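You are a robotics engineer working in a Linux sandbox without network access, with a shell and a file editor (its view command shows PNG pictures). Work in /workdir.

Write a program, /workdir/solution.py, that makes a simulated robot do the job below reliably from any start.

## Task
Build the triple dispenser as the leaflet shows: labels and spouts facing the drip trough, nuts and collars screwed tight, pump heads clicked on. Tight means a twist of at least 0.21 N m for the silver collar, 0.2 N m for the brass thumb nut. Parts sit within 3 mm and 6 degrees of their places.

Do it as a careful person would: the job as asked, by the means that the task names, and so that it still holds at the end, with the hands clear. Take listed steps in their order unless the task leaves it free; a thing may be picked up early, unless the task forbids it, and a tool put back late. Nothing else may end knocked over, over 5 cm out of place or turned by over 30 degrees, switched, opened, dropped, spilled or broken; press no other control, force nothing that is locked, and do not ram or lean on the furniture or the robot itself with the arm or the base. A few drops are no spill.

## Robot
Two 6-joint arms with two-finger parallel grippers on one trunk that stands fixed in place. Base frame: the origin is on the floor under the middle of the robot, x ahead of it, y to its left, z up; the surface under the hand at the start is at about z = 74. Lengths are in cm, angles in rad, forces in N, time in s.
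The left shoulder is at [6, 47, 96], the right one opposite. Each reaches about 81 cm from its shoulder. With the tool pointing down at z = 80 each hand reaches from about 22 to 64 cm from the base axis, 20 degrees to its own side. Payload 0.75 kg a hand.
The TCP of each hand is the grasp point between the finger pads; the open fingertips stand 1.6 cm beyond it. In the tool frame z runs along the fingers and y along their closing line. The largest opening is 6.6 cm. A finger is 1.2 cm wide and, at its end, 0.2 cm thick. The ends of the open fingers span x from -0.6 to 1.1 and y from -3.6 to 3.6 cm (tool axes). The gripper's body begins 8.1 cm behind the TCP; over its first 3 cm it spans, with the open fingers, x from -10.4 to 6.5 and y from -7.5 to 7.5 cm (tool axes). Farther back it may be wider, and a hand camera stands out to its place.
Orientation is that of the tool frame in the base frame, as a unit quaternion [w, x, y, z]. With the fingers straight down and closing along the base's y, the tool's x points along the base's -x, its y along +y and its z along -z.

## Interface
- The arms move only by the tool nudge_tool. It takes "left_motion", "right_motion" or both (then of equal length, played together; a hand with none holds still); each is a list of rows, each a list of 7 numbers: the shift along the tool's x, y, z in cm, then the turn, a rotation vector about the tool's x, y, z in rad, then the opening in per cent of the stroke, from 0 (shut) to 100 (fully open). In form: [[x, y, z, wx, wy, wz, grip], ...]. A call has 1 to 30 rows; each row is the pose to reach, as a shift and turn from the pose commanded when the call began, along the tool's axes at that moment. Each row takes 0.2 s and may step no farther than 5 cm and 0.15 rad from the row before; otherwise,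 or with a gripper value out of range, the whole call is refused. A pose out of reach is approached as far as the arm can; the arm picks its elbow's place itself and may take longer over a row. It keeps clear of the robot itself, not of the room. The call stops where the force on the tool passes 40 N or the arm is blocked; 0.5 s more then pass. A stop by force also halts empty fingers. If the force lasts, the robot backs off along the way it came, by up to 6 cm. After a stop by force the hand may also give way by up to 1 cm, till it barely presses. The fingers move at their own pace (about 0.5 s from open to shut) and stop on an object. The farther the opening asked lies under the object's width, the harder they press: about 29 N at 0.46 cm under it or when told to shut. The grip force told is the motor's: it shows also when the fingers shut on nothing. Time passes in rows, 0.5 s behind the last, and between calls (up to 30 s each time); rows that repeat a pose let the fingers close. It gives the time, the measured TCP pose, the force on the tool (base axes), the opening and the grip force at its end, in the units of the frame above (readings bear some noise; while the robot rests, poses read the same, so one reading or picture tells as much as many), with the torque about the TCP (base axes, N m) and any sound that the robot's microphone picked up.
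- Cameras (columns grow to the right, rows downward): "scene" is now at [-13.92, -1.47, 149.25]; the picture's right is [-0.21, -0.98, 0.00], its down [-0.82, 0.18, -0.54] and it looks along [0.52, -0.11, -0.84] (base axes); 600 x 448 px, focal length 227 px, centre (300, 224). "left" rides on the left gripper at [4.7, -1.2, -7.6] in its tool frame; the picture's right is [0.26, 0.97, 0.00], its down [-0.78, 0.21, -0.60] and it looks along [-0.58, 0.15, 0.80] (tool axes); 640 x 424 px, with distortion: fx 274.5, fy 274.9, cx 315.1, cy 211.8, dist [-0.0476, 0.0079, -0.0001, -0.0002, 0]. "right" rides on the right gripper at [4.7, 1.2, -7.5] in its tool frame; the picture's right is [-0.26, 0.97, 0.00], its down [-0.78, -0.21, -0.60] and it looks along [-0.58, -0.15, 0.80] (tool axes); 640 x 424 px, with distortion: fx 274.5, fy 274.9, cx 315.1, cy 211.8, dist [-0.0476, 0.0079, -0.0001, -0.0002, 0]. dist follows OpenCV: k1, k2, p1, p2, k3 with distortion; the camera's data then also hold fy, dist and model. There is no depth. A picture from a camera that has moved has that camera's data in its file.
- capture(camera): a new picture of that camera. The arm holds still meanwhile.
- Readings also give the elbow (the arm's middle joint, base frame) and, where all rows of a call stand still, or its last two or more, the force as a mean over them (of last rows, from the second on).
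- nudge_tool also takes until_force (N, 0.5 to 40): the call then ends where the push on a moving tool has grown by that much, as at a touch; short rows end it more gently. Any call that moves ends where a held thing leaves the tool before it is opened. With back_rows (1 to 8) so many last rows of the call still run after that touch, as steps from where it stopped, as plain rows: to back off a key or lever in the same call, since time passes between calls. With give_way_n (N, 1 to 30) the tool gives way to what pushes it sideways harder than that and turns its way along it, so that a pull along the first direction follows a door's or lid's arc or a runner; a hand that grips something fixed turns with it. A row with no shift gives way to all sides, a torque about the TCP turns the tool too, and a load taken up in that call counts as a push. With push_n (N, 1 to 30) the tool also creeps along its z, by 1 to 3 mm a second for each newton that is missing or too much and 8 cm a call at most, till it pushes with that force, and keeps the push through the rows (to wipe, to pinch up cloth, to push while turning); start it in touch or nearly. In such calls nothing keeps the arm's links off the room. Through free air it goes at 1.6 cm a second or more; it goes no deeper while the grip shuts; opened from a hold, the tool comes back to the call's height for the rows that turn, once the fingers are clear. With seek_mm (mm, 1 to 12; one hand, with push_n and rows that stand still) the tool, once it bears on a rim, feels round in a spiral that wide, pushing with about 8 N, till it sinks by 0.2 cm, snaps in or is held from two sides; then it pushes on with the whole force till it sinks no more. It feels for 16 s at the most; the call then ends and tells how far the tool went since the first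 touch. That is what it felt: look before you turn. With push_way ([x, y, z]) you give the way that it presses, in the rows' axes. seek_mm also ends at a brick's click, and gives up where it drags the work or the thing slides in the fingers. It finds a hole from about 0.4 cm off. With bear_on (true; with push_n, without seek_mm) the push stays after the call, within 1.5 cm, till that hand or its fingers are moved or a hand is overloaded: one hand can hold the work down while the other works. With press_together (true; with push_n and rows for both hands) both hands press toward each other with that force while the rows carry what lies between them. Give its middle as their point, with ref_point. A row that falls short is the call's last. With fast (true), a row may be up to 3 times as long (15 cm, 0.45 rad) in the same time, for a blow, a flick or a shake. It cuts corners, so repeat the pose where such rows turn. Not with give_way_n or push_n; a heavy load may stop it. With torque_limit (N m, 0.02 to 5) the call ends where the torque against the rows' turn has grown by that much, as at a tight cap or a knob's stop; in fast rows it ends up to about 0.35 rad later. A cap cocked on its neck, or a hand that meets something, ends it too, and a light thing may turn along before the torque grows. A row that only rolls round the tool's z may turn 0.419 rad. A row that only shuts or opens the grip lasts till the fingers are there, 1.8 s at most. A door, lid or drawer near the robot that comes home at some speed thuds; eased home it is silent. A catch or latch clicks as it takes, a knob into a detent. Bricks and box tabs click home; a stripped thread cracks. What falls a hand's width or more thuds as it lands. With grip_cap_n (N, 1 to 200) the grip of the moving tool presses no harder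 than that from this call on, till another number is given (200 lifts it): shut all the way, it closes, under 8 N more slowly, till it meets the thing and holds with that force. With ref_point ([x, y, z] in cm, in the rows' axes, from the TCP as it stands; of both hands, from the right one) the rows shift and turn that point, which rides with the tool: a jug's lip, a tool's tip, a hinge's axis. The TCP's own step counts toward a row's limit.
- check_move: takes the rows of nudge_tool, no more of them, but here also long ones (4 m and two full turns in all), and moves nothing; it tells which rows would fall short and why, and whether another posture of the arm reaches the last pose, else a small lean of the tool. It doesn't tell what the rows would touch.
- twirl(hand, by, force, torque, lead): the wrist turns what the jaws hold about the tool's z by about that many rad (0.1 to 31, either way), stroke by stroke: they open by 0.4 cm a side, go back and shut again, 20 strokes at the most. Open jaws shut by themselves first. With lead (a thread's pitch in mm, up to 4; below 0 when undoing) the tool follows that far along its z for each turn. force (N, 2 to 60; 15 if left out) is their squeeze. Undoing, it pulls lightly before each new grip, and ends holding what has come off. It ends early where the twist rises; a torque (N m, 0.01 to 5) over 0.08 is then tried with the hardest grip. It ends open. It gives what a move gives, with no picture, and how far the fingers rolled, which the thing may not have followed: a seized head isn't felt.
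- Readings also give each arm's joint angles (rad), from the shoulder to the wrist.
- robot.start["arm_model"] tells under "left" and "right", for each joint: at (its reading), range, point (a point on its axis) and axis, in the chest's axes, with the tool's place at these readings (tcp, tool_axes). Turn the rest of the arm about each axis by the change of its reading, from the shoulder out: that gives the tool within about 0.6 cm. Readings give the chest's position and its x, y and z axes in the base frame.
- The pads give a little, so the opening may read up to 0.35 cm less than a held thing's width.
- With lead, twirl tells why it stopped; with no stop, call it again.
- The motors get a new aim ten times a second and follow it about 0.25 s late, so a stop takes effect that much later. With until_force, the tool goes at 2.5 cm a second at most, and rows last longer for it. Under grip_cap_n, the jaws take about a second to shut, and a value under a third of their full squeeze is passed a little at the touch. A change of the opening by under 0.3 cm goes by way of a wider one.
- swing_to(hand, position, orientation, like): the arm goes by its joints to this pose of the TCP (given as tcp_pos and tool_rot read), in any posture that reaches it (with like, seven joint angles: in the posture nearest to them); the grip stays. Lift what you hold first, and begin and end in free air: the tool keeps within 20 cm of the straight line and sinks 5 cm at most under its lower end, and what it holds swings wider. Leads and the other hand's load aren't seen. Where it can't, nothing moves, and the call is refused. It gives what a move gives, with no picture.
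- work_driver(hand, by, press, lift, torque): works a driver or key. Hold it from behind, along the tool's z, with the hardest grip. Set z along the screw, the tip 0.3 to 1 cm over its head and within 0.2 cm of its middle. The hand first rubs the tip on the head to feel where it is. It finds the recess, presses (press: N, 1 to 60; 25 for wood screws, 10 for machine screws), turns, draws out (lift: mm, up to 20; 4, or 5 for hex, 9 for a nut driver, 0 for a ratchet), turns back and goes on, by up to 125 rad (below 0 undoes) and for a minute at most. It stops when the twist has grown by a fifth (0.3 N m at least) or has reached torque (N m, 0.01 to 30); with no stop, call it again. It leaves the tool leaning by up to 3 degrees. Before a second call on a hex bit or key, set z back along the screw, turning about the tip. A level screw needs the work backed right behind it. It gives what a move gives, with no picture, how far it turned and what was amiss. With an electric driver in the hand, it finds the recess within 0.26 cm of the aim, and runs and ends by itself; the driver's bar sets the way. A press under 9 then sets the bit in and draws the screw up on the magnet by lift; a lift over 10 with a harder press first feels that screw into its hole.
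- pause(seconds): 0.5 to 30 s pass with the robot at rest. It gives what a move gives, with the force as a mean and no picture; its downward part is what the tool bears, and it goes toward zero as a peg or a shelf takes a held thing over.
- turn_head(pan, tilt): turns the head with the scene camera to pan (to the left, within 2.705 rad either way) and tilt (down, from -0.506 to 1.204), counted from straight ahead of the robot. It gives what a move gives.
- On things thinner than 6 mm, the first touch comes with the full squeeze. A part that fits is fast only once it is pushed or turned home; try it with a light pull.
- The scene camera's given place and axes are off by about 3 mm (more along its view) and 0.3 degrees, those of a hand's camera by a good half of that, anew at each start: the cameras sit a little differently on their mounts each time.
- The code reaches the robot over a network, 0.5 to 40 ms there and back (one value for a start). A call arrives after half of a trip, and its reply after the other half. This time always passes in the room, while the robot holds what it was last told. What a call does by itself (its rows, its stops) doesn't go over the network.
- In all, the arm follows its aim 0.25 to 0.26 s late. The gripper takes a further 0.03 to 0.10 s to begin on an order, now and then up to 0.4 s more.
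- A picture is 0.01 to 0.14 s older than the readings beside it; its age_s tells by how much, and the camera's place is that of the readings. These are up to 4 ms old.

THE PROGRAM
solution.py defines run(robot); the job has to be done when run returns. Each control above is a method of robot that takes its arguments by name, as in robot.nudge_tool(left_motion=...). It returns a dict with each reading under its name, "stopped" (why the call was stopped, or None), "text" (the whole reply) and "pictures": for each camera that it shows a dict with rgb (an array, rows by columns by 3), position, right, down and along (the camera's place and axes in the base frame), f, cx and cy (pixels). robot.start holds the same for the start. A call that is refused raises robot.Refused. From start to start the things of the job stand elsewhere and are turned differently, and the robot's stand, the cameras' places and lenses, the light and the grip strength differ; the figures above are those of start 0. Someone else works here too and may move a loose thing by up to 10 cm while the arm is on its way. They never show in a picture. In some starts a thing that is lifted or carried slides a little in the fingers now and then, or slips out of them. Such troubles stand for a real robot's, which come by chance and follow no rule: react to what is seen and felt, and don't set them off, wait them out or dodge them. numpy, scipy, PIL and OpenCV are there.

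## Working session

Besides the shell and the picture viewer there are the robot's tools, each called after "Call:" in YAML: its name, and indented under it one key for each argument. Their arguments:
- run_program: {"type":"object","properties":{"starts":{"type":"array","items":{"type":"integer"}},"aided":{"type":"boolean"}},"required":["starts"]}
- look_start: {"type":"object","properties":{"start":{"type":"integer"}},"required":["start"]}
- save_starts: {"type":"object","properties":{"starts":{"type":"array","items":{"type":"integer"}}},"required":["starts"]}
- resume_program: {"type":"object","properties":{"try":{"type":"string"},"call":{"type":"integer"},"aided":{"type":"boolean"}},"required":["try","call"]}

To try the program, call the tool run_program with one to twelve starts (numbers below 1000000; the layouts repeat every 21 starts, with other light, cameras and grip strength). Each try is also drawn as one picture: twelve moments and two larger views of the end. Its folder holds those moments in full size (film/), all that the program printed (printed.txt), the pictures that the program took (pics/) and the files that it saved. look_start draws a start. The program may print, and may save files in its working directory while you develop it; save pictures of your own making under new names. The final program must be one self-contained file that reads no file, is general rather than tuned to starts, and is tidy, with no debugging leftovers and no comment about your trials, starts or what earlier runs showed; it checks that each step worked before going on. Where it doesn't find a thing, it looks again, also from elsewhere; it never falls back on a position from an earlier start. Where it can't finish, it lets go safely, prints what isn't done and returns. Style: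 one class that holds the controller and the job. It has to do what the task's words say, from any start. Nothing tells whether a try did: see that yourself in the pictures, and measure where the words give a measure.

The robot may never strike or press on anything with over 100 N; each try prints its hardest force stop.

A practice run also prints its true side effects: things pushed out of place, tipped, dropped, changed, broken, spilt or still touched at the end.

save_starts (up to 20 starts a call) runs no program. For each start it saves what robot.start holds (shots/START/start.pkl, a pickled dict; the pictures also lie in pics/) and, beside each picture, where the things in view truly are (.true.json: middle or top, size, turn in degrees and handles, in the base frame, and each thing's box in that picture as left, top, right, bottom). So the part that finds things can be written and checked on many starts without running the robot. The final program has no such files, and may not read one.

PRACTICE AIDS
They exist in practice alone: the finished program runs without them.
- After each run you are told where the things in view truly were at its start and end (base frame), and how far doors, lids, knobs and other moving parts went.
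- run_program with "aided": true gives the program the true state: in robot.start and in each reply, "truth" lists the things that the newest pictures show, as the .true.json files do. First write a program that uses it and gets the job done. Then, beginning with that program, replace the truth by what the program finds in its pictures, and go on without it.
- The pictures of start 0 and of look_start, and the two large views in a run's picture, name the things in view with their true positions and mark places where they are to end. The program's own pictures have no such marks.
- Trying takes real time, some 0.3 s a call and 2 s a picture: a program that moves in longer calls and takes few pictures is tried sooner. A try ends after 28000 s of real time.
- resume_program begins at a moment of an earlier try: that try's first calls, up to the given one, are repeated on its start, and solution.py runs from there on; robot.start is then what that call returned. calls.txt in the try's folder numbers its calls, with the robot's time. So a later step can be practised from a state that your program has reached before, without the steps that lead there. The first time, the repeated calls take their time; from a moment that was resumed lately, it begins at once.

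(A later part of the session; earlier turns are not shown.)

```bash
cd /workdir; cat src/a_geom.py src/b_shape.py src/c_parts.py
```

```text
import re
from contextlib import suppress
from functools import cache, cached_property, lru_cache

import cv2
import numpy as np
from scipy import ndimage
from scipy.linalg import block_diag
from scipy.spatial.transform import Rotation

TABLE = 74.0
UP = np.array([0.0, 0.0, 1.0])
DOWN = np.diag([-1.0, 1.0, -1.0])


# ------------------------------------------------------------------ poses

def turn(vec):
    """Rotation matrix of a rotation vector."""
    return cv2.Rodrigues(np.asarray(vec, float))[0]


def turn_of(rot):
    """Rotation vector of a rotation matrix."""
    return Rotation.from_matrix(rot).as_rotvec()


def pose(pos=(0, 0, 0), rot=None):
    out = np.eye(4)
    out[:3, 3] = pos
    if rot is not None:
        out[:3, :3] = rot
    return out


def standing(x, y, yaw=0.0, z=TABLE):
    return pose((x, y, z), turn((0, 0, yaw)))


def inv(T):
    return pose(-T[:3, :3].T @ T[:3, 3], T[:3, :3].T)


def apply(T, pts):
    return np.asarray(pts, float) @ T[:3, :3].T + T[:3, 3]


def shifted(T, by):
    return pose(T[:3, 3] + by, T[:3, :3])


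def stepped(T, step, pivot=None):
    """T shifted by step[:3] and turned by step[3:] about a pivot, both in the outer frame."""
    pivot = T[:3, 3] if pivot is None else pivot
    rot = turn(step[3:])
    return pose(rot @ (T[:3, 3] - pivot) + pivot + step[:3], rot @ T[:3, :3])


def gap(A, B):
    """The step that takes pose A to pose B."""
    return np.r_[B[:3, 3] - A[:3, 3], turn_of(B[:3, :3] @ A[:3, :3].T)]


def nearest_on(path, T):
    """The pose on a path of poses that lies nearest to T."""
    between = [stepped(A, gap(A, B) * share) for A, B in zip(path, path[1:]) for share in np.linspace(0, 1, 6)]
    return min(between, key=lambda B: norm(gap(B, T) * (1, 1, 1, 3, 3, 3)))


def spins(T, count):
    """T turned about its own z in count equal steps."""
    return [T @ pose(rot=turn((0, 0, 2 * np.pi * k / count))) for k in range(count)]


def yaw_of(T):
    return np.arctan2(T[1, 0], T[0, 0])


def wrap(angle, period=2 * np.pi):
    return (angle + period / 2) % period - period / 2


def norm(vec):
    return float(np.linalg.norm(vec))


# ------------------------------------------------------------------ shapes

class Shape:
    """A part as upright prisms with rounded corners, and the edges that a camera sees of it."""

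    def __init__(self):
        self.solids = np.zeros((0, 7))
        self.points = np.zeros((0, 3))
        self.tangents = np.zeros((0, 3))
        self.weights = np.zeros(0)
        self.walls = []

    def line(self, start, end, weight=1.0, pitch=0.3):
        start, end = np.asarray(start, float), np.asarray(end, float)
        count = max(2, int(norm(end - start) / pitch))
        along = (np.arange(count) + 0.5) / count
        self._add(start + along[:, None] * (end - start),
                  np.tile((end - start) / norm(end - start), (count, 1)), weight)
        return self

    def rim(self, x, y, a, b, r, z, weight=1.0):
        """A level outline with half sizes a, b and corner radius r."""
        for k in range(4):
            c, s = np.cos(k * np.pi / 2), np.sin(k * np.pi / 2)
            out, side = (a, b) if k % 2 == 0 else (b, a)
            if side - r > 0.2:
                mid, half = np.array([x + c * out, y + s * out, z]), np.array([-s, c, 0]) * (side - max(r, 0.1))
                self.line(mid - half, mid + half, weight)
            if r > 0.25:
                count = int(np.clip(r * 7, 3, 12))
                angle = (k + (np.arange(count) + 0.5) / count) * np.pi / 2
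                cs, sn = np.cos(angle), np.sin(angle)
                self._add(np.c_[x + np.sign(cs) * (a - r) + r * cs, y + np.sign(sn) * (b - r) + r * sn, z + 0 * cs],
                          np.c_[-sn, cs, 0 * cs], weight)
        return self

    def ring(self, x, y, r, z, weight=1.0):
        return self.rim(x, y, r, r, r, z, weight)

    def solid(self, x, y, a, b, r, z0, z1, top=1.0, foot=1.0, wall=1.0):
        """A prism that hides what lies behind it; top, foot and wall weigh its edges."""
        self.solids = np.vstack([self.solids, [x, y, a, b, r, z0, z1]])
        for z, weight in ((z1, top), (z0, foot)):
            if weight:
                self.rim(x, y, a, b, r, z, weight)
        if wall:
            self.walls.append((x, y, a, b, r, z0, z1, wall))
        return self

    def round(self, x, y, r, z0, z1, **weights):
        return self.solid(x, y, r, r, r, z0, z1, **weights)

    def filler(self, x0, x1, y0, y1, z0, z1):
        return self.solid((x0 + x1) / 2, (y0 + y1) / 2, (x1 - x0) / 2, (y1 - y0) / 2, 0, z0, z1, 0, 0, 0)

    def _add(self, points, tangents, weight):
        self.points = np.vstack([self.points, points])
        self.tangents = np.vstack([self.tangents, tangents])
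        self.weights = np.r_[self.weights, np.full(len(points), weight)]

    def edges(self, eye):
        """Points, tangents and weights of the fixed edges and of the outlines seen from eye."""
        points, weights = [self.points], [self.weights]
        for x, y, a, b, r, z0, z1, weight in self.walls:
            corners = np.array([[1, 1], [1, -1], [-1, -1], [-1, 1]]) * (a - r, b - r) + (x, y) - eye[:2]
            dist = np.hypot(*corners.T)
            if (dist < r * 1.02 + 1e-6).any() or (abs(eye[0] - x) < a and abs(eye[1] - y) < b):
                continue
            middle = np.arctan2(y - eye[1], x - eye[0])
            bearing = wrap(np.arctan2(corners[:, 1], corners[:, 0]) - middle)
            count = max(2, int((z1 - z0) / 0.3))
            heights = z0 + (z1 - z0) * (np.arange(count) + 0.5) / count
            for side in (-1, 1):
                graze = bearing + side * np.arcsin(r / dist)
                k = np.argmax(side * graze)
                spot = eye[:2] + np.sqrt(dist[k] ** 2 - r * r) * np.array(
                    [np.cos(middle + graze[k]), np.sin(middle + graze[k])])
                points.append(np.c_[np.tile(spot, (count, 1)), heights])
                weights.append(np.full(count, weight))
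        points = np.vstack(points)
        tangents = np.vstack([self.tangents, np.tile(UP, (len(points) - len(self.points), 1))])
        return points, tangents, np.concatenate(weights)

    @cached_property
    def corners(self):
        """For each solid, points whose hull is about that solid."""
        x, y, a, b, r, z0, z1 = self.solids.T[:, :, None]
        angle = (np.arange(24) + 0.5) * np.pi / 6
        cs, sn = np.cos(angle), np.sin(angle)
        return np.stack([x + np.sign(cs) * (a - r) + r * cs, y + np.sign(sn) * (b - r) + r * sn,
                         np.where(np.arange(24) < 12, z0, z1)], -1)

    @cached_property
    def skin(self):
        """Points all over the solids' sides."""
        points = []
        for x, y, a, b, r, z0, z1 in self.solids:
            for z in np.linspace(z0, z1, 2 + int((z1 - z0) / 2.5)):
                ring = Shape().rim(x, y, max(a, 0.26), max(b, 0.26), max(r, 0.26), z).points
                points.append(ring[::3])
        return np.vstack(points)

    @cached_property
    def box(self):
        corners = self.corners.reshape(-1, 3)
        return corners.min(0) - 0.1, corners.max(0) + 0.1

    def hides(self, eye, points, slack=0.03):
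        """Which of the points lie behind this shape for an eye, all in the shape's frame."""
        x, y, a, b, r, z0, z1 = self.solids.T
        way = (points - eye)[:, None, :]
        way = np.where(np.abs(way) < 1e-9, 1e-9, way)
        is_round = r >= np.maximum(a, b) - 1e-6
        cut = np.where(is_round, 0, 0.3 * r) + slack
        low = (np.c_[x - a + cut, y - b + cut, z0 + slack] - eye) / way
        high = (np.c_[x + a - cut, y + b - cut, z1 - slack] - eye) / way
        enter, leave = np.minimum(low, high).max(2), np.maximum(low, high).min(2)
        off = np.c_[x, y] - eye[:2]
        qa, qb = (way[..., :2] ** 2).sum(2), (way[..., :2] * off).sum(2)
        disc = qb * qb - qa * ((off ** 2).sum(1) - (r - slack) ** 2)
        root = np.sqrt(np.maximum(disc, 0))
        enter = np.where(is_round, np.maximum(enter, (qb - root) / qa), enter)
        leave = np.where(is_round, np.minimum(leave, (qb + root) / qa), leave)
        return ((enter < leave) & (enter < 1) & (leave > 0)).any(1)

    def distance(self, points):
        """Distance of points in the shape's frame to its solids, below 0 inside."""
        x, y, a, b, r, z0, z1 = self.solids.T
        dx = np.abs(points[:, None, 0] - x) - (a - r)
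        dy = np.abs(points[:, None, 1] - y) - (b - r)
        flat = np.hypot(np.maximum(dx, 0), np.maximum(dy, 0)) + np.minimum(np.maximum(dx, dy), 0) - r
        tall = np.abs(points[:, None, 2] - (z0 + z1) / 2) - (z1 - z0) / 2
        return (np.hypot(np.maximum(flat, 0), np.maximum(tall, 0)) + np.minimum(np.maximum(flat, tall), 0)).min(1)


# ------------------------------------------------------------------ the parts

# The rack's frame has x along the row of bottles and the trough on its -y side.
PLATE, POCKET, ROW, GUTTER, PITCH, ROD, ROD_TOP = 2.1, 0.75, 2.24, -3.46, 7.0, 12.8, 12.5
BOTTLE, SLEEVE, BAR, NUT, COLLAR, FLANGE, PUMP = 12.6, 8.6, 0.5, 1.3, 1.8, 9.55, 12.9
STAND, HOLES = 10.6, (-5.5, 0.0, 5.5)
OPEN, TIP, PAD = 6.62, 1.58, 0.28
SLIDING, CARRYING, FITTING = range(3)


def rack_shape():
    shape = Shape().filler(-14.8, 14.8, -6.25, 6.25, 0, POCKET)
    for y0, y1 in ((-6.25, GUTTER - 1.92), (GUTTER + 1.92, ROW - 2.71), (ROW + 2.71, 6.25)):
        shape.filler(-14.8, 14.8, y0, y1, 0, PLATE)
    for side in (-1, 1):
        shape.filler(*sorted((side * 2.71, side * 4.29)), -1.6, 6.25, 0, PLATE)
        shape.filler(*sorted((side * 9.71, side * 14.8)), -1.6, 6.25, 0, PLATE)
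        shape.filler(*sorted((side * 10.12, side * 14.8)), -6.25, 0, 0, PLATE)
        shape.round(side * ROD, ROW, 0.39, PLATE, ROD_TOP, top=0.3, foot=0)
    shape.rim(0, 0, 14.8, 6.25, 0, PLATE).rim(0, 0, 14.8, 6.25, 0, 0.22, 0.5)
    for x, y, a, b in [(0, GUTTER, 10.12, 1.92)] + [(k * PITCH, ROW, 2.71, 2.71) for k in (-1, 0, 1)]:
        shape.rim(x, y, a, b, 0, PLATE, 0.7).rim(x, y, a, b, 0, POCKET, 0.15)
    return shape


def trough_shape():
    shape = Shape().filler(-9.8, 9.8, -1.7, 1.7, 0, 0.28)
    for side in (-1, 1):
        shape.filler(-9.7, 9.7, *sorted((side * 1.52, side * 1.8)), 0.1, 2.55)
        shape.filler(*sorted((side * 9.72, side * 10)), -1.5, 1.5, 0.1, 2.55)
    shape.walls.append((0, 0, 10, 1.8, 0.4, 0, 2.6, 0.5))
    return shape.rim(0, 0, 10, 1.8, 0.4, 2.55).rim(0, 0, 10, 1.8, 0.4, 0.1, 0.5).rim(0, 0, 9.72, 1.52, 0.1, 2.55)


def grid_shape():
    shape = Shape().solid(0, 0, 9.5, 1.4, 0, 1.85, 2.05, foot=0, wall=0)
    for side in (-1, 1):
        shape.round(side * 3.5, 0, 0.66, 2.05, 3.4, foot=0.3).filler(*sorted((side * 9.3, side * 9.5)), -1.4, 1.4, 0, 1.9)
    for x in (k * PITCH + slot * 0.8 for k in (-1, 0, 1) for slot in range(-2, 3)):
        for side in (-1, 1):
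            shape.line((x + side * 0.24, -0.8, 2.05), (x + side * 0.24, 0.8, 2.05), 0.3, 0.5)
    return shape


def bottle_shape():
    shape = Shape().solid(0, 0, 2.6, 2.6, 0.6, 0.1, 8.7).solid(0, 0, 1.9, 1.9, 0.6, 8.7, 9.4, 0, 0, 0)
    return shape.round(0, 0, 1.22, 9.4, BOTTLE, foot=0, wall=0.5).ring(0, 0, 0.93, BOTTLE, 2)


def bar_shape():
    shape = Shape().solid(0, 0, 14.6, 2.15, 0, 0, BAR, foot=0.5, wall=0)
    for x, r in ((-ROD, 0.45), (-PITCH, 1.44), (0, 1.44), (PITCH, 1.44), (ROD, 0.45)):
        shape.ring(x, 0, r, BAR)
    return shape


def ring_shape(outer, hole, height, side=1.0):
    return Shape().round(0, 0, outer, 0, height, foot=0.3, wall=side).ring(0, 0, hole, height)


def pump_shape():
    shape = Shape().round(0, 0, 0.2, 0, 7, top=0, foot=0.5, wall=1.5).round(0, 0, 0.6, 7, FLANGE, top=0, foot=0, wall=0.5)
    shape.round(0, 0, 1.24, FLANGE, 9.73, foot=0.5, wall=0)
    return shape.round(0, 0, 0.68, 9.73, 11.1, foot=0.3).round(0, 0, 0.32, 11.1, PUMP, foot=0.3)


def head_shape():
    return Shape().round(0, 0, 1.2, 0, 2, foot=0.2, wall=0.5).solid(0, -2.7, 0.35, 1.7, 0, 1.3, 1.85, foot=0.5)


def stand_shape():
    shape = Shape().solid(0, 0, 8.5, 2, 0, 9.85, STAND, foot=0.5).solid(0, 0, 8.5, 3.5, 0, 0, 0.7, foot=0.5)
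    return shape.filler(-8.5, -7.8, -2, 2, 0, 10).filler(7.8, 8.5, -2, 2, 0, 10)


def rest_shape():
    shape = Shape().filler(-10, 10, -0.7, 0.7, 0, 0.6)
    return shape.filler(-10.9, -9.5, -2.7, 2.7, 0, 1.4).filler(9.5, 10.9, -2.7, 2.7, 0, 1.4)


def leaflet_shape():
    shape = Shape().filler(-21.2, 21.2, 0, 6, 0, 1).line((-21.2, -0.1, 0.3), (21.2, -0.1, 0.3), pitch=1)
    for side in (-21.3, 21.3):
        shape.line((side, 0, 0.3), (side, 15.4, 26.3), pitch=1)
    for step in range(10):
        shape.filler(-21.2, 21.2, 1.54 * step, 1.54 * step + 2, 2.63 * step, 2.63 * step + 2.63)
    return shape


class Grip:
    """Where the pads hold a part: a spot, the lowest level of the fingertips, the width, the closing lines.

    firm tells what the grip is good for: SLIDING the part, also CARRYING it, or also FITTING it.
    """

    def __init__(self, spot, floor, width, ways=(0,), spare=2.4, leans=(0,), cost=0.0, firm=FITTING, steepest=56):
        self.spot, self.floor, self.width, self.ways = np.array(spot, float), floor, width, np.radians(ways)
        self.opening, self.loose = min(width + spare, OPEN), width + 1.0
        self.leans, self.cost, self.firm, self.steepest = np.radians(leans), cost, firm, steepest

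    def tool(self, way, pitch, lean=0.0):
        """The tool's pose in the part's frame."""
        rot = turn((0, 0, way - np.pi / 2)) @ turn((lean, 0, 0)) @ turn((0, pitch, 0)) @ DOWN
        depth = (self.spot[2] - self.floor - 0.5 * abs(rot[2, 0])) / max(-rot[2, 2], 0.05)
        return pose(self.spot - rot @ (PAD, 0, TIP - np.clip(depth, 0.1, 1.3)), rot)


class Kind:
    """A kind of thing: its shape and paint, the levels and turns at which it is sought, and its grips.

    alike tells how many turns about the upright look the same, 0 for a round thing; doubts are turns
    in degrees that colour alone does not tell apart.
    """

    def __init__(self, name, shape, paint, levels, alike, grips=(), turns=None, doubts=(0,)):
        self.name, self.shape, self.paint, self.levels, self.alike, self.grips = name, shape, paint, levels, alike, grips
        self.turns, self.doubts = turns or (0, 2 * np.pi / alike if alike else 0), doubts
        self.length = np.abs(shape.corners[..., :2]).max()


def bottle_kind(name, paint):
    neck = Grip((0, 0, 11.6), 10.5, 2.44, range(0, 360, 15))
    return Kind(name, bottle_shape(), paint, [4, 8, 11.5], 1, [neck], (0, np.pi / 2), (0, -30, 30))


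ALONG, ACROSS = (0, 180), (90, 270)
KINDS = {kind.name: kind for kind in (
    Kind("rack", rack_shape(), "black", [0.6], 1, [Grip((0, -1, 1.7), 1.0, 1.07, ACROSS, 1.8, (0, -8, 8))] + [
        Grip((x, 1.6, 1.7), 1.0, 1.58, ALONG, 1.8, (0, -8, 8), 1.5) for x in (-3.5, 3.5)], (0, np.pi), (0, 180)),
    Kind("leaflet", leaflet_shape(), "white", [0.5], 1, turns=(-2.0, -1.1)),
    Kind("stand", stand_shape(), "wood", [0.5, 10.3], 2, [Grip((x, 0, 10.2), 9.4, 4.0, ACROSS) for x in (0, -2.8, 2.8)]),
    Kind("rest", rest_shape(), "wood", [1.0], 2),
    bottle_kind("shampoo", "brown"), bottle_kind("conditioner", "white"), bottle_kind("body wash", "green"),
    Kind("bar", bar_shape(), "steel", [1.8], 2, [Grip((0, 0, 0.3), -0.5, 4.3, ACROSS, 1.6)] + [
        grip for side in (-1, 1) for grip in (
            Grip((3.5 * side, 0, 0.3), -0.5, 4.3, ACROSS, 1.6, cost=0.6),
            Grip((3.5 * side, 0, 0.3), -0.25, 4.25, ALONG, 2.0, (0, -5, 5, -10, 10), 1.5, CARRYING, 35),
            Grip((13.3 * side, 0, 0.3), -0.5, 4.3, ACROSS, 1.4, (0, -6, 6, -12, 12), firm=SLIDING))]),
    Kind("trough", trough_shape(), "steel", [0.2], 2, [
        Grip((x, 0, 2.2), 1.5, 3.6, ACROSS, cost=abs(x) / 6) for x in (0, -3, 3)]),
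    Kind("grid", grid_shape(), "steel", [2.0], 2, [
        Grip((x, 0, 2.9), 2.15, 1.32, range(0, 360, 15), 1.4) for x in (-3.5, 3.5)]),
    Kind("sleeve", ring_shape(1.07, 0.52, SLEEVE, 0.5), "steel", [8.4], 0, [Grip((0, 0, 7.5), 6.3, 2.14)]),
    Kind("nut", ring_shape(1.3, 0.41, NUT), "brass", [0.8], 0, [Grip((0, 0, 0.8), 0.2, 2.6)]),
    Kind("collar", ring_shape(1.66, 0.74, COLLAR), "steel", [1.2], 0, [Grip((0, 0, 1.2), 0.3, 3.32)]),
    Kind("head", head_shape(), "black", [1.6], 1, [
        Grip((0, 0, 1.3), 0.3, 2.4, [way + off for way in ALONG for off in (0, -15, 15, -30, 30)]),
        Grip((0, 0, 1.3), 0.3, 2.4, [way + off for way in ALONG for off in (-45, 45)], cost=1.5),
        Grip((0, 0, 1.3), 0.3, 2.4, [way + off for way in ALONG for off in (-55, 55)], 4.2, cost=3.0, firm=CARRYING),
        Grip((0, -1.6, 1.55), 0.5, 5.6, ACROSS, cost=5.0)]),
    Kind("pump", pump_shape(), "white", [9.6], 0, [Grip((0, 0, 10.7), 9.85, 1.36, spare=0.9)]),
)}
FURNITURE = ("rack", "stand", "rest", "leaflet")
BOTTLES = ("shampoo", "conditioner", "body wash")
STOCK = ({"stand": 1, "shampoo": 1, "body wash": 1, "trough": 1, "grid": 1, "bar": 1, "nut": 2},
         {"conditioner": 1, "head": 3, "sleeve": 2, "collar": 3})
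NEEDED = {"trough": 1, "grid": 1, **dict.fromkeys(BOTTLES, 1), "sleeve": 2, "bar": 1, "nut": 2, "pump": 3, "collar": 3, "head": 3}
```

```bash
cd /workdir; cat src/h_plan.py src/g_find.py
```

```text
# ------------------------------------------------------------------ planning

REACH, HOVER = 60.1, 3.5
BODY = (Shape().filler(-30, 19.3, -60, 60, 60, 83.6)
        .round(6, 47, 11.5, 80, 89).round(6, 47, 7, 89, 102).round(6, -47, 11.5, 80, 89).round(6, -47, 7, 89, 102))


@lru_cache(64)
def gripper_balls(width):
    """The gripper as balls (x, y, z, radius) in the tool's frame."""
    finger = [(1.8, y, -4.5, 1.1) for y in (1.3, 2.1)]
    for d in (0.14, 0.7, 1.4, 2.2, 3.1, 4.2, 5.5, 7.0):
        r = 0.12 + 0.163 * d
        finger += [(x, 0.098 * d + r, TIP - d, r) for x in np.linspace(r - 0.17 - 0.357 * d, 0.8 + 0.205 * d - r, 3)]
    finger = np.array(finger) + (0, width / 2, 0, 0)
    rail = [(x, y, -8.8, 1.5) for x in (-0.8, 0.8) for y in np.linspace(-6.4, 6.4, 7)]
    camera = [(5.3, y, z, 1.35) for y in (-2.3, 0, 2.3) for z in (-8.4, -11)]
    housing = [(x, y, -10.9, 1.6) for x in (-9.4, -6.5, -3.5) for y in (-1.2, 1.2)] + [(-8.5, 0, -12.5, 2.6)]
    wrist = [(0, 0, z, 4) for z in (-13, -17, -21)]
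    return np.vstack([finger, finger * (1, -1, 1, 1), rail, camera, housing, wrist])


class Room:
    """What stands in the way of one arm."""

    def __init__(self, world, hand, without=(), extra=()):
        self.hand = hand
        self.things = [(part.shape, inv(world.place(part))) for part in world.parts
                       if part not in without and part.parent not in HANDS]
        self.things += [(shape, inv(T)) for shape, T in extra] + [(BODY, np.eye(4))] * (hand is not None and BODY not in without)

    def distance(self, points, radii=0.0, table=True, enough=3.0):
        """How far the balls are from the nearest thing, up to enough."""
        radii = np.broadcast_to(radii, len(points))
        out = np.minimum(points[:, 2] - radii - TABLE if table else np.full(len(points), enough), enough)
        for shape, back in self.things:
            local = apply(back, points)
            near = np.flatnonzero(np.maximum(shape.box[0] - local, local - shape.box[1]).max(1) < radii + enough)
            if len(near):
                out[near] = np.minimum(out[near], shape.distance(local[near]) - radii[near])
        return out

    def clearance(self, tools, width, load=None, table=True):
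        """For each tool pose the room around the fingertips or the load, and around the rest of the arm."""
        balls = gripper_balls(width)
        if load is not None:
            balls = np.vstack([balls, np.c_[load, np.zeros(len(load))]])
        is_tip = np.r_[(balls[:, 2] > -1.0) | (balls[:, 3] == 0), [False] * 4]
        points = []
        for T in tools:
            q = joints_for(self.hand, T)
            fore = turn((0, 0, q[0])) @ turn((0, q[1] + q[2], 0))[:, 2]
            points += [apply(T, balls[:, :3]), wrist_of(T) - np.outer((5, 10, 15, 20), fore)]
        radii = np.tile(np.r_[balls[:, 3], [4] * 4], len(tools))
        room = self.distance(np.vstack(points), radii, table).reshape(len(tools), -1)
        return room[:, is_tip].min(1), room[:, ~is_tip].min(1)


def strain(hand, T, limit=REACH):
    """How awkward a tool pose is for the arm; infinite where it is not reached."""
    q = posture(hand, T)
    span = norm(wrist_of(T) - SHOULDER[hand])
    if q is None or span > limit:
        return np.inf
    return 0.12 * max(span - 57.5, 0) ** 2 + 2 * max(0.6 - q[4], 0) + 0.5 * max(abs(q[5]) - 2.2, 0) + 0.1 * np.abs(q[[3, 5]]).sum()


def routes(hand, start, goal):
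    """Ways from one tool pose to another, the lowest first: up, across and down."""
    relative = Rotation.from_matrix(goal[:3, :3] @ start[:3, :3].T).as_quat()
    twist = wrap(2 * np.arctan2(relative[2], relative[3]))
    rest = turn_of(turn((0, 0, -twist)) @ goal[:3, :3] @ start[:3, :3].T)
    begin, end = wrist_of(start), wrist_of(goal)

    def raised(wrist, level):
        out = np.r_[wrist[:2], max(wrist[2], level)] - SHOULDER[hand]
        out[:2] *= min(1, np.sqrt(max(norm(wrist - SHOULDER[hand]), 59.7) ** 2 - out[2] ** 2) / norm(out[:2]))
        return out + SHOULDER[hand]

    for level in (0, *np.arange(min(begin[2], end[2]) + 3, 138, 3.0)):
        for spin in (twist, twist - np.sign(twist + 1e-9) * 2 * np.pi):
            keys = np.array([begin, raised(begin, level), raised(end, level), end])
            lengths = np.linalg.norm(np.diff(keys, axis=0), axis=1) + 1e-6
            lengths[1] = max(lengths[1], 25 * (abs(spin) + norm(rest)))
            marks = np.r_[0, np.cumsum(lengths)]
            tools, last = [], None
            for at in np.linspace(0, marks[-1], 2 + int(marks[-1] / 1.6)):
                share = np.clip((at - marks[1]) / lengths[1], 0, 1)
                rot = turn((0, 0, share * spin)) @ turn(share * rest) @ start[:3, :3]
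                T = pose(np.array([np.interp(at, marks, keys[:, k]) for k in range(3)]) + HAND * rot[:, 2], rot)
                q = joints_for(hand, T)
                if q is None or q[4] < 0.12 or abs(q[5]) > 3.02 or (last is not None and np.abs(q - last).max() > 0.6):
                    break
                tools.append(T)
                last = q
            else:
                yield tools
                break


def pitch_cost(pitch):
    return (pitch / 25) ** 2 + abs(pitch) / 40


def reach_cost(hand, points):
    """For each point the least cost of pitching the tool so that it gets there."""
    pitch = np.arange(0, 57, 7)[:, None]
    off = points - SHOULDER[hand]
    span = np.hypot(np.hypot(*off[:, :2].T) - HAND * np.sin(np.radians(pitch)), off[:, 2] + HAND * np.cos(np.radians(pitch)))
    return np.where(span > REACH, np.inf, pitch_cost(pitch) + 0.12 * np.maximum(span - 57.5, 0) ** 2).min(0)


class Hold:
    """One hand's grasp of a part: the grip, and the tool's pose in the part's frame, as it lies and once lifted."""

    def __init__(self, hand, grip, tool, lifted, pitch=0, lean=0):
        self.hand, self.grip, self.tool, self.lifted, self.pitch = hand, grip, tool, lifted, abs(pitch)
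        self.cost = grip.cost + pitch_cost(pitch) + 20 * abs(lean)


@cache
def holds_of(kind, firm=CARRYING):
    return [Hold(hand, grip, grip.tool(way, np.radians(pitch), lean), grip.tool(way, np.radians(pitch)), pitch, lean)
            for grip in kind.grips if grip.firm >= firm for way in grip.ways for lean in grip.leans for hand in HANDS
            for pitch in range(-grip.steepest, grip.steepest + 1, 7)]


class Seat:
    """A part's place on another part.

    catches are the heights over it at which the part may catch on its way down. A part with a thread
    of some pitch comes to rest at the height where that begins.
    """

    def __init__(self, parent, spot, catches, thread=0.0, pitch=0.0, clicks=False):
        self.parent, self.spot, self.local, self.catches, self.failures = parent, spot, pose(spot), catches, 0
        self.thread, self.pitch, self.clicks = thread, pitch, clicks


class Station:
    """Where a part is picked up or set down: poses of which any will do, and the straight rise over them."""

    def __init__(self, world, part, poses, rise=HOVER, picking=False):
        self.part, self.poses, self.rise, self.picking = part, np.array(poses), rise, picking
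        self.rooms = {hand: Room(world, hand, world.family(part)) for hand in HANDS}
        self.known = {}

    def tool(self, hold):
        return hold.tool if self.picking else hold.lifted

    def bounds(self, hold):
        """For each pose a lower bound of the hold's cost, from the reach alone."""
        wrists = self.poses[:, :3, :3] @ wrist_of(self.tool(hold)) + self.poses[:, :3, 3] - SHOULDER[hold.hand]
        span = np.maximum(np.linalg.norm(wrists, axis=1), np.linalg.norm(wrists + self.rise * UP, axis=1))
        return np.where(span > REACH, np.inf, 0.12 * np.maximum(span - 57.5, 0) ** 2)

    def best(self, hold):
        """The hold's least cost here, and the pose that has it."""
        if hold not in self.known:
            tools = self.poses @ self.tool(hold)
            strains = [strain(hold.hand, T) if bound < np.inf else bound for T, bound in zip(tools, self.bounds(hold))]
            self.known[hold] = cheapest(zip(strains, self.poses), lambda T: self.cost(hold, T))
        return self.known[hold]

    def cost(self, hold, T):
        tools = [shifted(T @ self.tool(hold), UP * up) for up in np.linspace(0, self.rise, 3)]
        cost = max(strain(hold.hand, tool) for tool in tools)
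        if cost == np.inf or abs(joints_for(hold.hand, tools[0])[5] - joints_for(hold.hand, tools[2])[5]) > 1:
            return np.inf
        opening = hold.grip.opening if self.picking else hold.grip.loose
        balls = gripper_balls(opening)
        low = apply(tools[0], balls[:, :3])[:, 2] - balls[:, 3] - TABLE
        is_body = balls[:, 2] < -1.0
        own = self.part.shape.distance(apply(hold.tool, balls[is_body, :3])) - balls[is_body, 3]
        if low[is_body].min() < 0.3 or own.min() < -0.05:
            return np.inf
        tips, body = (room.min() for room in self.rooms[hold.hand].clearance(tools, opening, table=False))
        if tips < -0.02 or body < 0.3:
            return np.inf
        high = wrist_of(tools[0]) + UP * max(TABLE + 16 - T[2, 3], 0) * (not self.picking)
        cost += 0.8 * max(norm(high - SHOULDER[hold.hand]) - 60, 0)
        return cost + 0.5 * max(1.5 - min(body, low[is_body].min()), 0) ** 2 + 2 * max(0.25 - tips, 0)


def cheapest(options, cost):
    """The least cost and its option; options are (lower bound of the cost, option)."""
    best, chosen = np.inf, None
    for bound, option in sorted(options, key=lambda o: o[0]):
        if bound >= best - 0.05:
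            break
        value = cost(option)
        if value < best:
            best, chosen = value, option
    return best, chosen


def best_hold(holds, stations, limit=np.inf):
    """The least cost of a hold that serves at all the stations, and that hold."""
    def cost(hold):
        total = hold.cost
        for station in stations:
            total += station.best(hold)[0] if total < np.inf else 0
        return total

    bounds = [hold.cost + sum(station.bounds(hold).min() for station in stations) for hold in holds]
    return cheapest([option for option in zip(bounds, holds) if option[0] < limit], cost)


def free_spots(world, part, keep_out=()):
    """Poses on the table at which a part could be put by, and how much room each leaves around it."""
    x, y = np.meshgrid(np.arange(10.0, 85), np.arange(-75.0, 76), indexing="ij")
    room = Room(world, None, world.family(part), keep_out)
    free = room.distance(np.c_[x.ravel(), y.ravel(), np.full(x.size, TABLE + 1)], table=False, enough=9).reshape(x.shape)
    free = np.minimum(free, world.from_edge(np.stack([x, y], -1)) - 0.9)
    spots = np.mgrid[25:65:2.5, -58:59:2.5].reshape(2, -1).T
    corners = part.shape.corners.reshape(-1, 3)
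    if part.kind.alike == 2:
        yaws, margin = np.arange(8) * np.pi / 8, corners[:, 1].max()
        spine = np.outer(np.linspace(-1, 1, 13), (corners[:, 0].max() - margin / 2, 0, 0))
    else:
        yaws, margin, spine = [0.0], np.hypot(*corners[:, :2].T).max(), np.zeros((1, 3))
    out = []
    for yaw in yaws:
        cells = spots[:, None] + apply(standing(0, 0, yaw), spine)[:, :2] - (x[0, 0], y[0, 0])
        around = ndimage.map_coordinates(free, cells.transpose(2, 0, 1), order=1).min(1) - margin
        out += [(standing(*spot, yaw), left) for spot, left in zip(spots, around) if left > 1.5]
    return out


# ------------------------------------------------------------------ finding things

CELL = 0.35
SURE = {"conditioner": 0.08, "head": 0.26, "nut": 0.25, "trough": 0.25, "bar": 0.27, "grid": 0.2, "collar": 0.19}
WHOLE_TABLE = (16, 84, -66, 66)


def table_outline(view):
    """The corners of the table top, from a view of all of it."""
    image = (painted("table", view.tint) > 0.5).astype(np.uint8) * view.free
    count, labels = cv2.connectedComponents(cv2.morphologyEx(image, cv2.MORPH_OPEN, np.ones((3, 3))))
    top = labels == 1 + np.bincount(labels.ravel(), minlength=count + 1)[1:].argmax()
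    spots, boxes = view.on_level(np.argwhere(top)[::3, ::-1], TABLE)[:, :2], []
    for yaw in np.radians(np.arange(-15, 15.1, 0.5)):
        rot = turn((0, 0, yaw))[:2, :2]
        (x0, y0), (x1, y1) = np.percentile(spots @ rot, (1, 99), axis=0) + [[-0.9], [0.9]]
        boxes.append(((x1 - x0) * (y1 - y0), np.array([(x0, y0), (x1, y0), (x1, y1), (x0, y1)]) @ rot.T))
    return min(boxes, key=lambda box: box[0])[1]


def stencil(kind, rest, level):
    """The cut through a resting shape at a level, less a band around it, on the search grid."""
    half = int((np.linalg.norm(apply(rest, kind.shape.corners)[..., :2], axis=-1).max() + 1.5) / CELL)
    x, y = np.meshgrid(*[np.arange(-half, half + 1) * CELL] * 2, indexing="ij")
    inside = kind.shape.distance(apply(inv(rest), np.c_[x.ravel(), y.ravel(), np.full(x.size, level)])).reshape(x.shape) < 0.03
    away = ndimage.distance_transform_edt(~inside) * CELL
    band = (away > 0.4) & (away < 1.3)
    return (inside / max(inside.sum(), 1) - band / band.sum()).astype(np.float32)


class Search:
    """Looks for kinds of things in several views at once, leaving out what is known."""

    def __init__(self, world, views, area=WHOLE_TABLE, without=()):
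        self.world, self.views = world, views
        self.x, self.y = np.meshgrid(np.arange(area[0], area[1], CELL), np.arange(area[2], area[3], CELL), indexing="ij")
        self.roofs = [np.zeros(view.free.shape, np.float32) for view in views]
        self.known = []
        self.inside = world.from_edge(np.stack([self.x, self.y], -1))
        self.reached = np.hypot(self.x - SHOULDER["left"][0], np.abs(self.y) - SHOULDER["left"][1]) < 77
        for part in world.parts:
            if part not in without:
                self.leave_out(part.shape, world.place(part))

    def leave_out(self, shape, T):
        self.known.append((shape, T))
        for view, roof in zip(self.views, self.roofs):
            own = np.zeros_like(roof)
            for corners in sorted(apply(T, shape.corners), key=lambda c: c[:, 2].max()):
                view.cover(own, corners, float(corners[:, 2].max()), 1)
            np.maximum(roof, own, out=roof)

    def paint_map(self, paint, level):
        """How much of a paint the views show at each cell of a level over the table."""
        size = self.x.shape[::-1]
        few = [cv2.resize(axis, (size[0] // 8 + 2, size[1] // 8 + 2), interpolation=cv2.INTER_LINEAR) for axis in (self.x, self.y)]
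        cells = np.c_[few[0].ravel(), few[1].ravel(), np.full(few[0].size, TABLE + level)]
        total, weight = np.zeros(self.x.shape, np.float32), np.float32(0.05)
        for view, roof in zip(self.views, self.roofs):
            local = apply(inv(view.T), cells)
            sharp = np.minimum(view.focal[0] / np.maximum(local[:, 2], 1) / 8, 1.5) * (local[:, 2] > 2)
            pixels, sharp = (cv2.resize(values.astype(np.float32).reshape(few[0].shape + (-1,)), size)
                             for values in (view.pixels(local), sharp))
            clear = sharp * view.sample(view.free, pixels) * (view.sample(roof, pixels) < TABLE + level - 0.6)
            total, weight = total + clear * painted(paint, view.sample(view.tint, pixels)), weight + clear
        return (total / weight * (self.inside > 0.5)).astype(np.float32)

    def candidates(self, kind, rest, levels, count):
        """The likeliest poses by colour alone, and the step between the turns that were tried."""
        maps = [self.paint_map(kind.paint, level) for level in levels]
        stencils = [stencil(kind, rest, level) for level in levels]
        first, last = kind.turns if rest[2, 2] > 0.9 else (0, 2 * np.pi)
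        step = np.clip(3.5 / (len(stencils[0]) * CELL), 0.1, 0.26)
        best, yaws = np.full(self.x.shape, -1, np.float32), np.zeros(self.x.shape)
        for yaw in np.arange(first, last + 0.01, step):
            score = 0
            for image, cut in zip(maps, stencils):
                spin = cv2.getRotationMatrix2D((len(cut) // 2,) * 2, np.degrees(yaw), 1)
                score = score + cv2.filter2D(image, -1, cv2.warpAffine(cut, spin, cut.shape), borderType=cv2.BORDER_CONSTANT)
            yaws[score > best] = yaw
            best = np.maximum(best, score)
        best = best / len(levels) * (self.inside > 1.2) * (self.reached | (not kind.grips))
        peaks = np.argwhere((best == ndimage.maximum_filter(best, 9)) & (best > 0.08))
        peaks = sorted(map(tuple, peaks), key=lambda p: -best[p])[:count]
        return [(best[p], standing(self.x[p], self.y[p], yaws[p]) @ rest) for p in peaks], step

    def confirm(self, kind, T, twist):
        """The edge contrast that the best views show for a thing near T, and where they show it."""
        seen = [outline(view, kind.shape, T)[3].sum() * view.focal[0] / norm(T[:3, 3] - view.T[:3, 3]) for view in self.views]
        scores, steps, weights = [], [], []
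        for k in np.argsort(seen)[::-1][:4]:
            view = self.views[k]
            if seen[k] > 0.2 * max(seen):
                edges = outline(view, kind.shape, T, self.known)
                score, at = slide(view, kind, T, 1.0, twist, edges)
                scores.append(score)
                steps.append(gap(T, at))
                weights.append(edges[3].sum() * view.focal[0] / norm(T[:3, 3] - view.T[:3, 3]) + 1e-6)
        if not scores:
            return 0.0, T
        return np.average(scores, weights=weights), stepped(T, np.average(steps, 0, weights * (np.array(scores) + 0.01) ** 4))

    def find(self, kind, count=1, rest=None, levels=None):
        """Likely (score, pose) of a kind, best first; a score over 1 is that of a thing that is there."""
        rest = np.eye(4) if rest is None else rest
        candidates, step = self.candidates(kind, rest, levels or kind.levels, count + 3)
        scored = []
        for colour, T in candidates:
            if colour < 0.35 * candidates[min(count, len(candidates)) - 1][0]:
                continue
            ways = [stepped(T, np.r_[0, 0, 0, 0, 0, np.radians(yaw)]) for yaw in kind.doubts]
            edge, T = max((self.confirm(kind, way, step) for way in ways), key=lambda c: c[0])
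            scored.append((np.sqrt(colour) * edge ** 2 / SURE.get(kind.name, 0.17), T))
        chosen = []
        for entry in sorted(scored, key=lambda c: -c[0]):
            if all(norm(gap(entry[1], other[1])[:3]) > 2.0 for other in chosen):
                chosen.append(entry)
        return chosen
```

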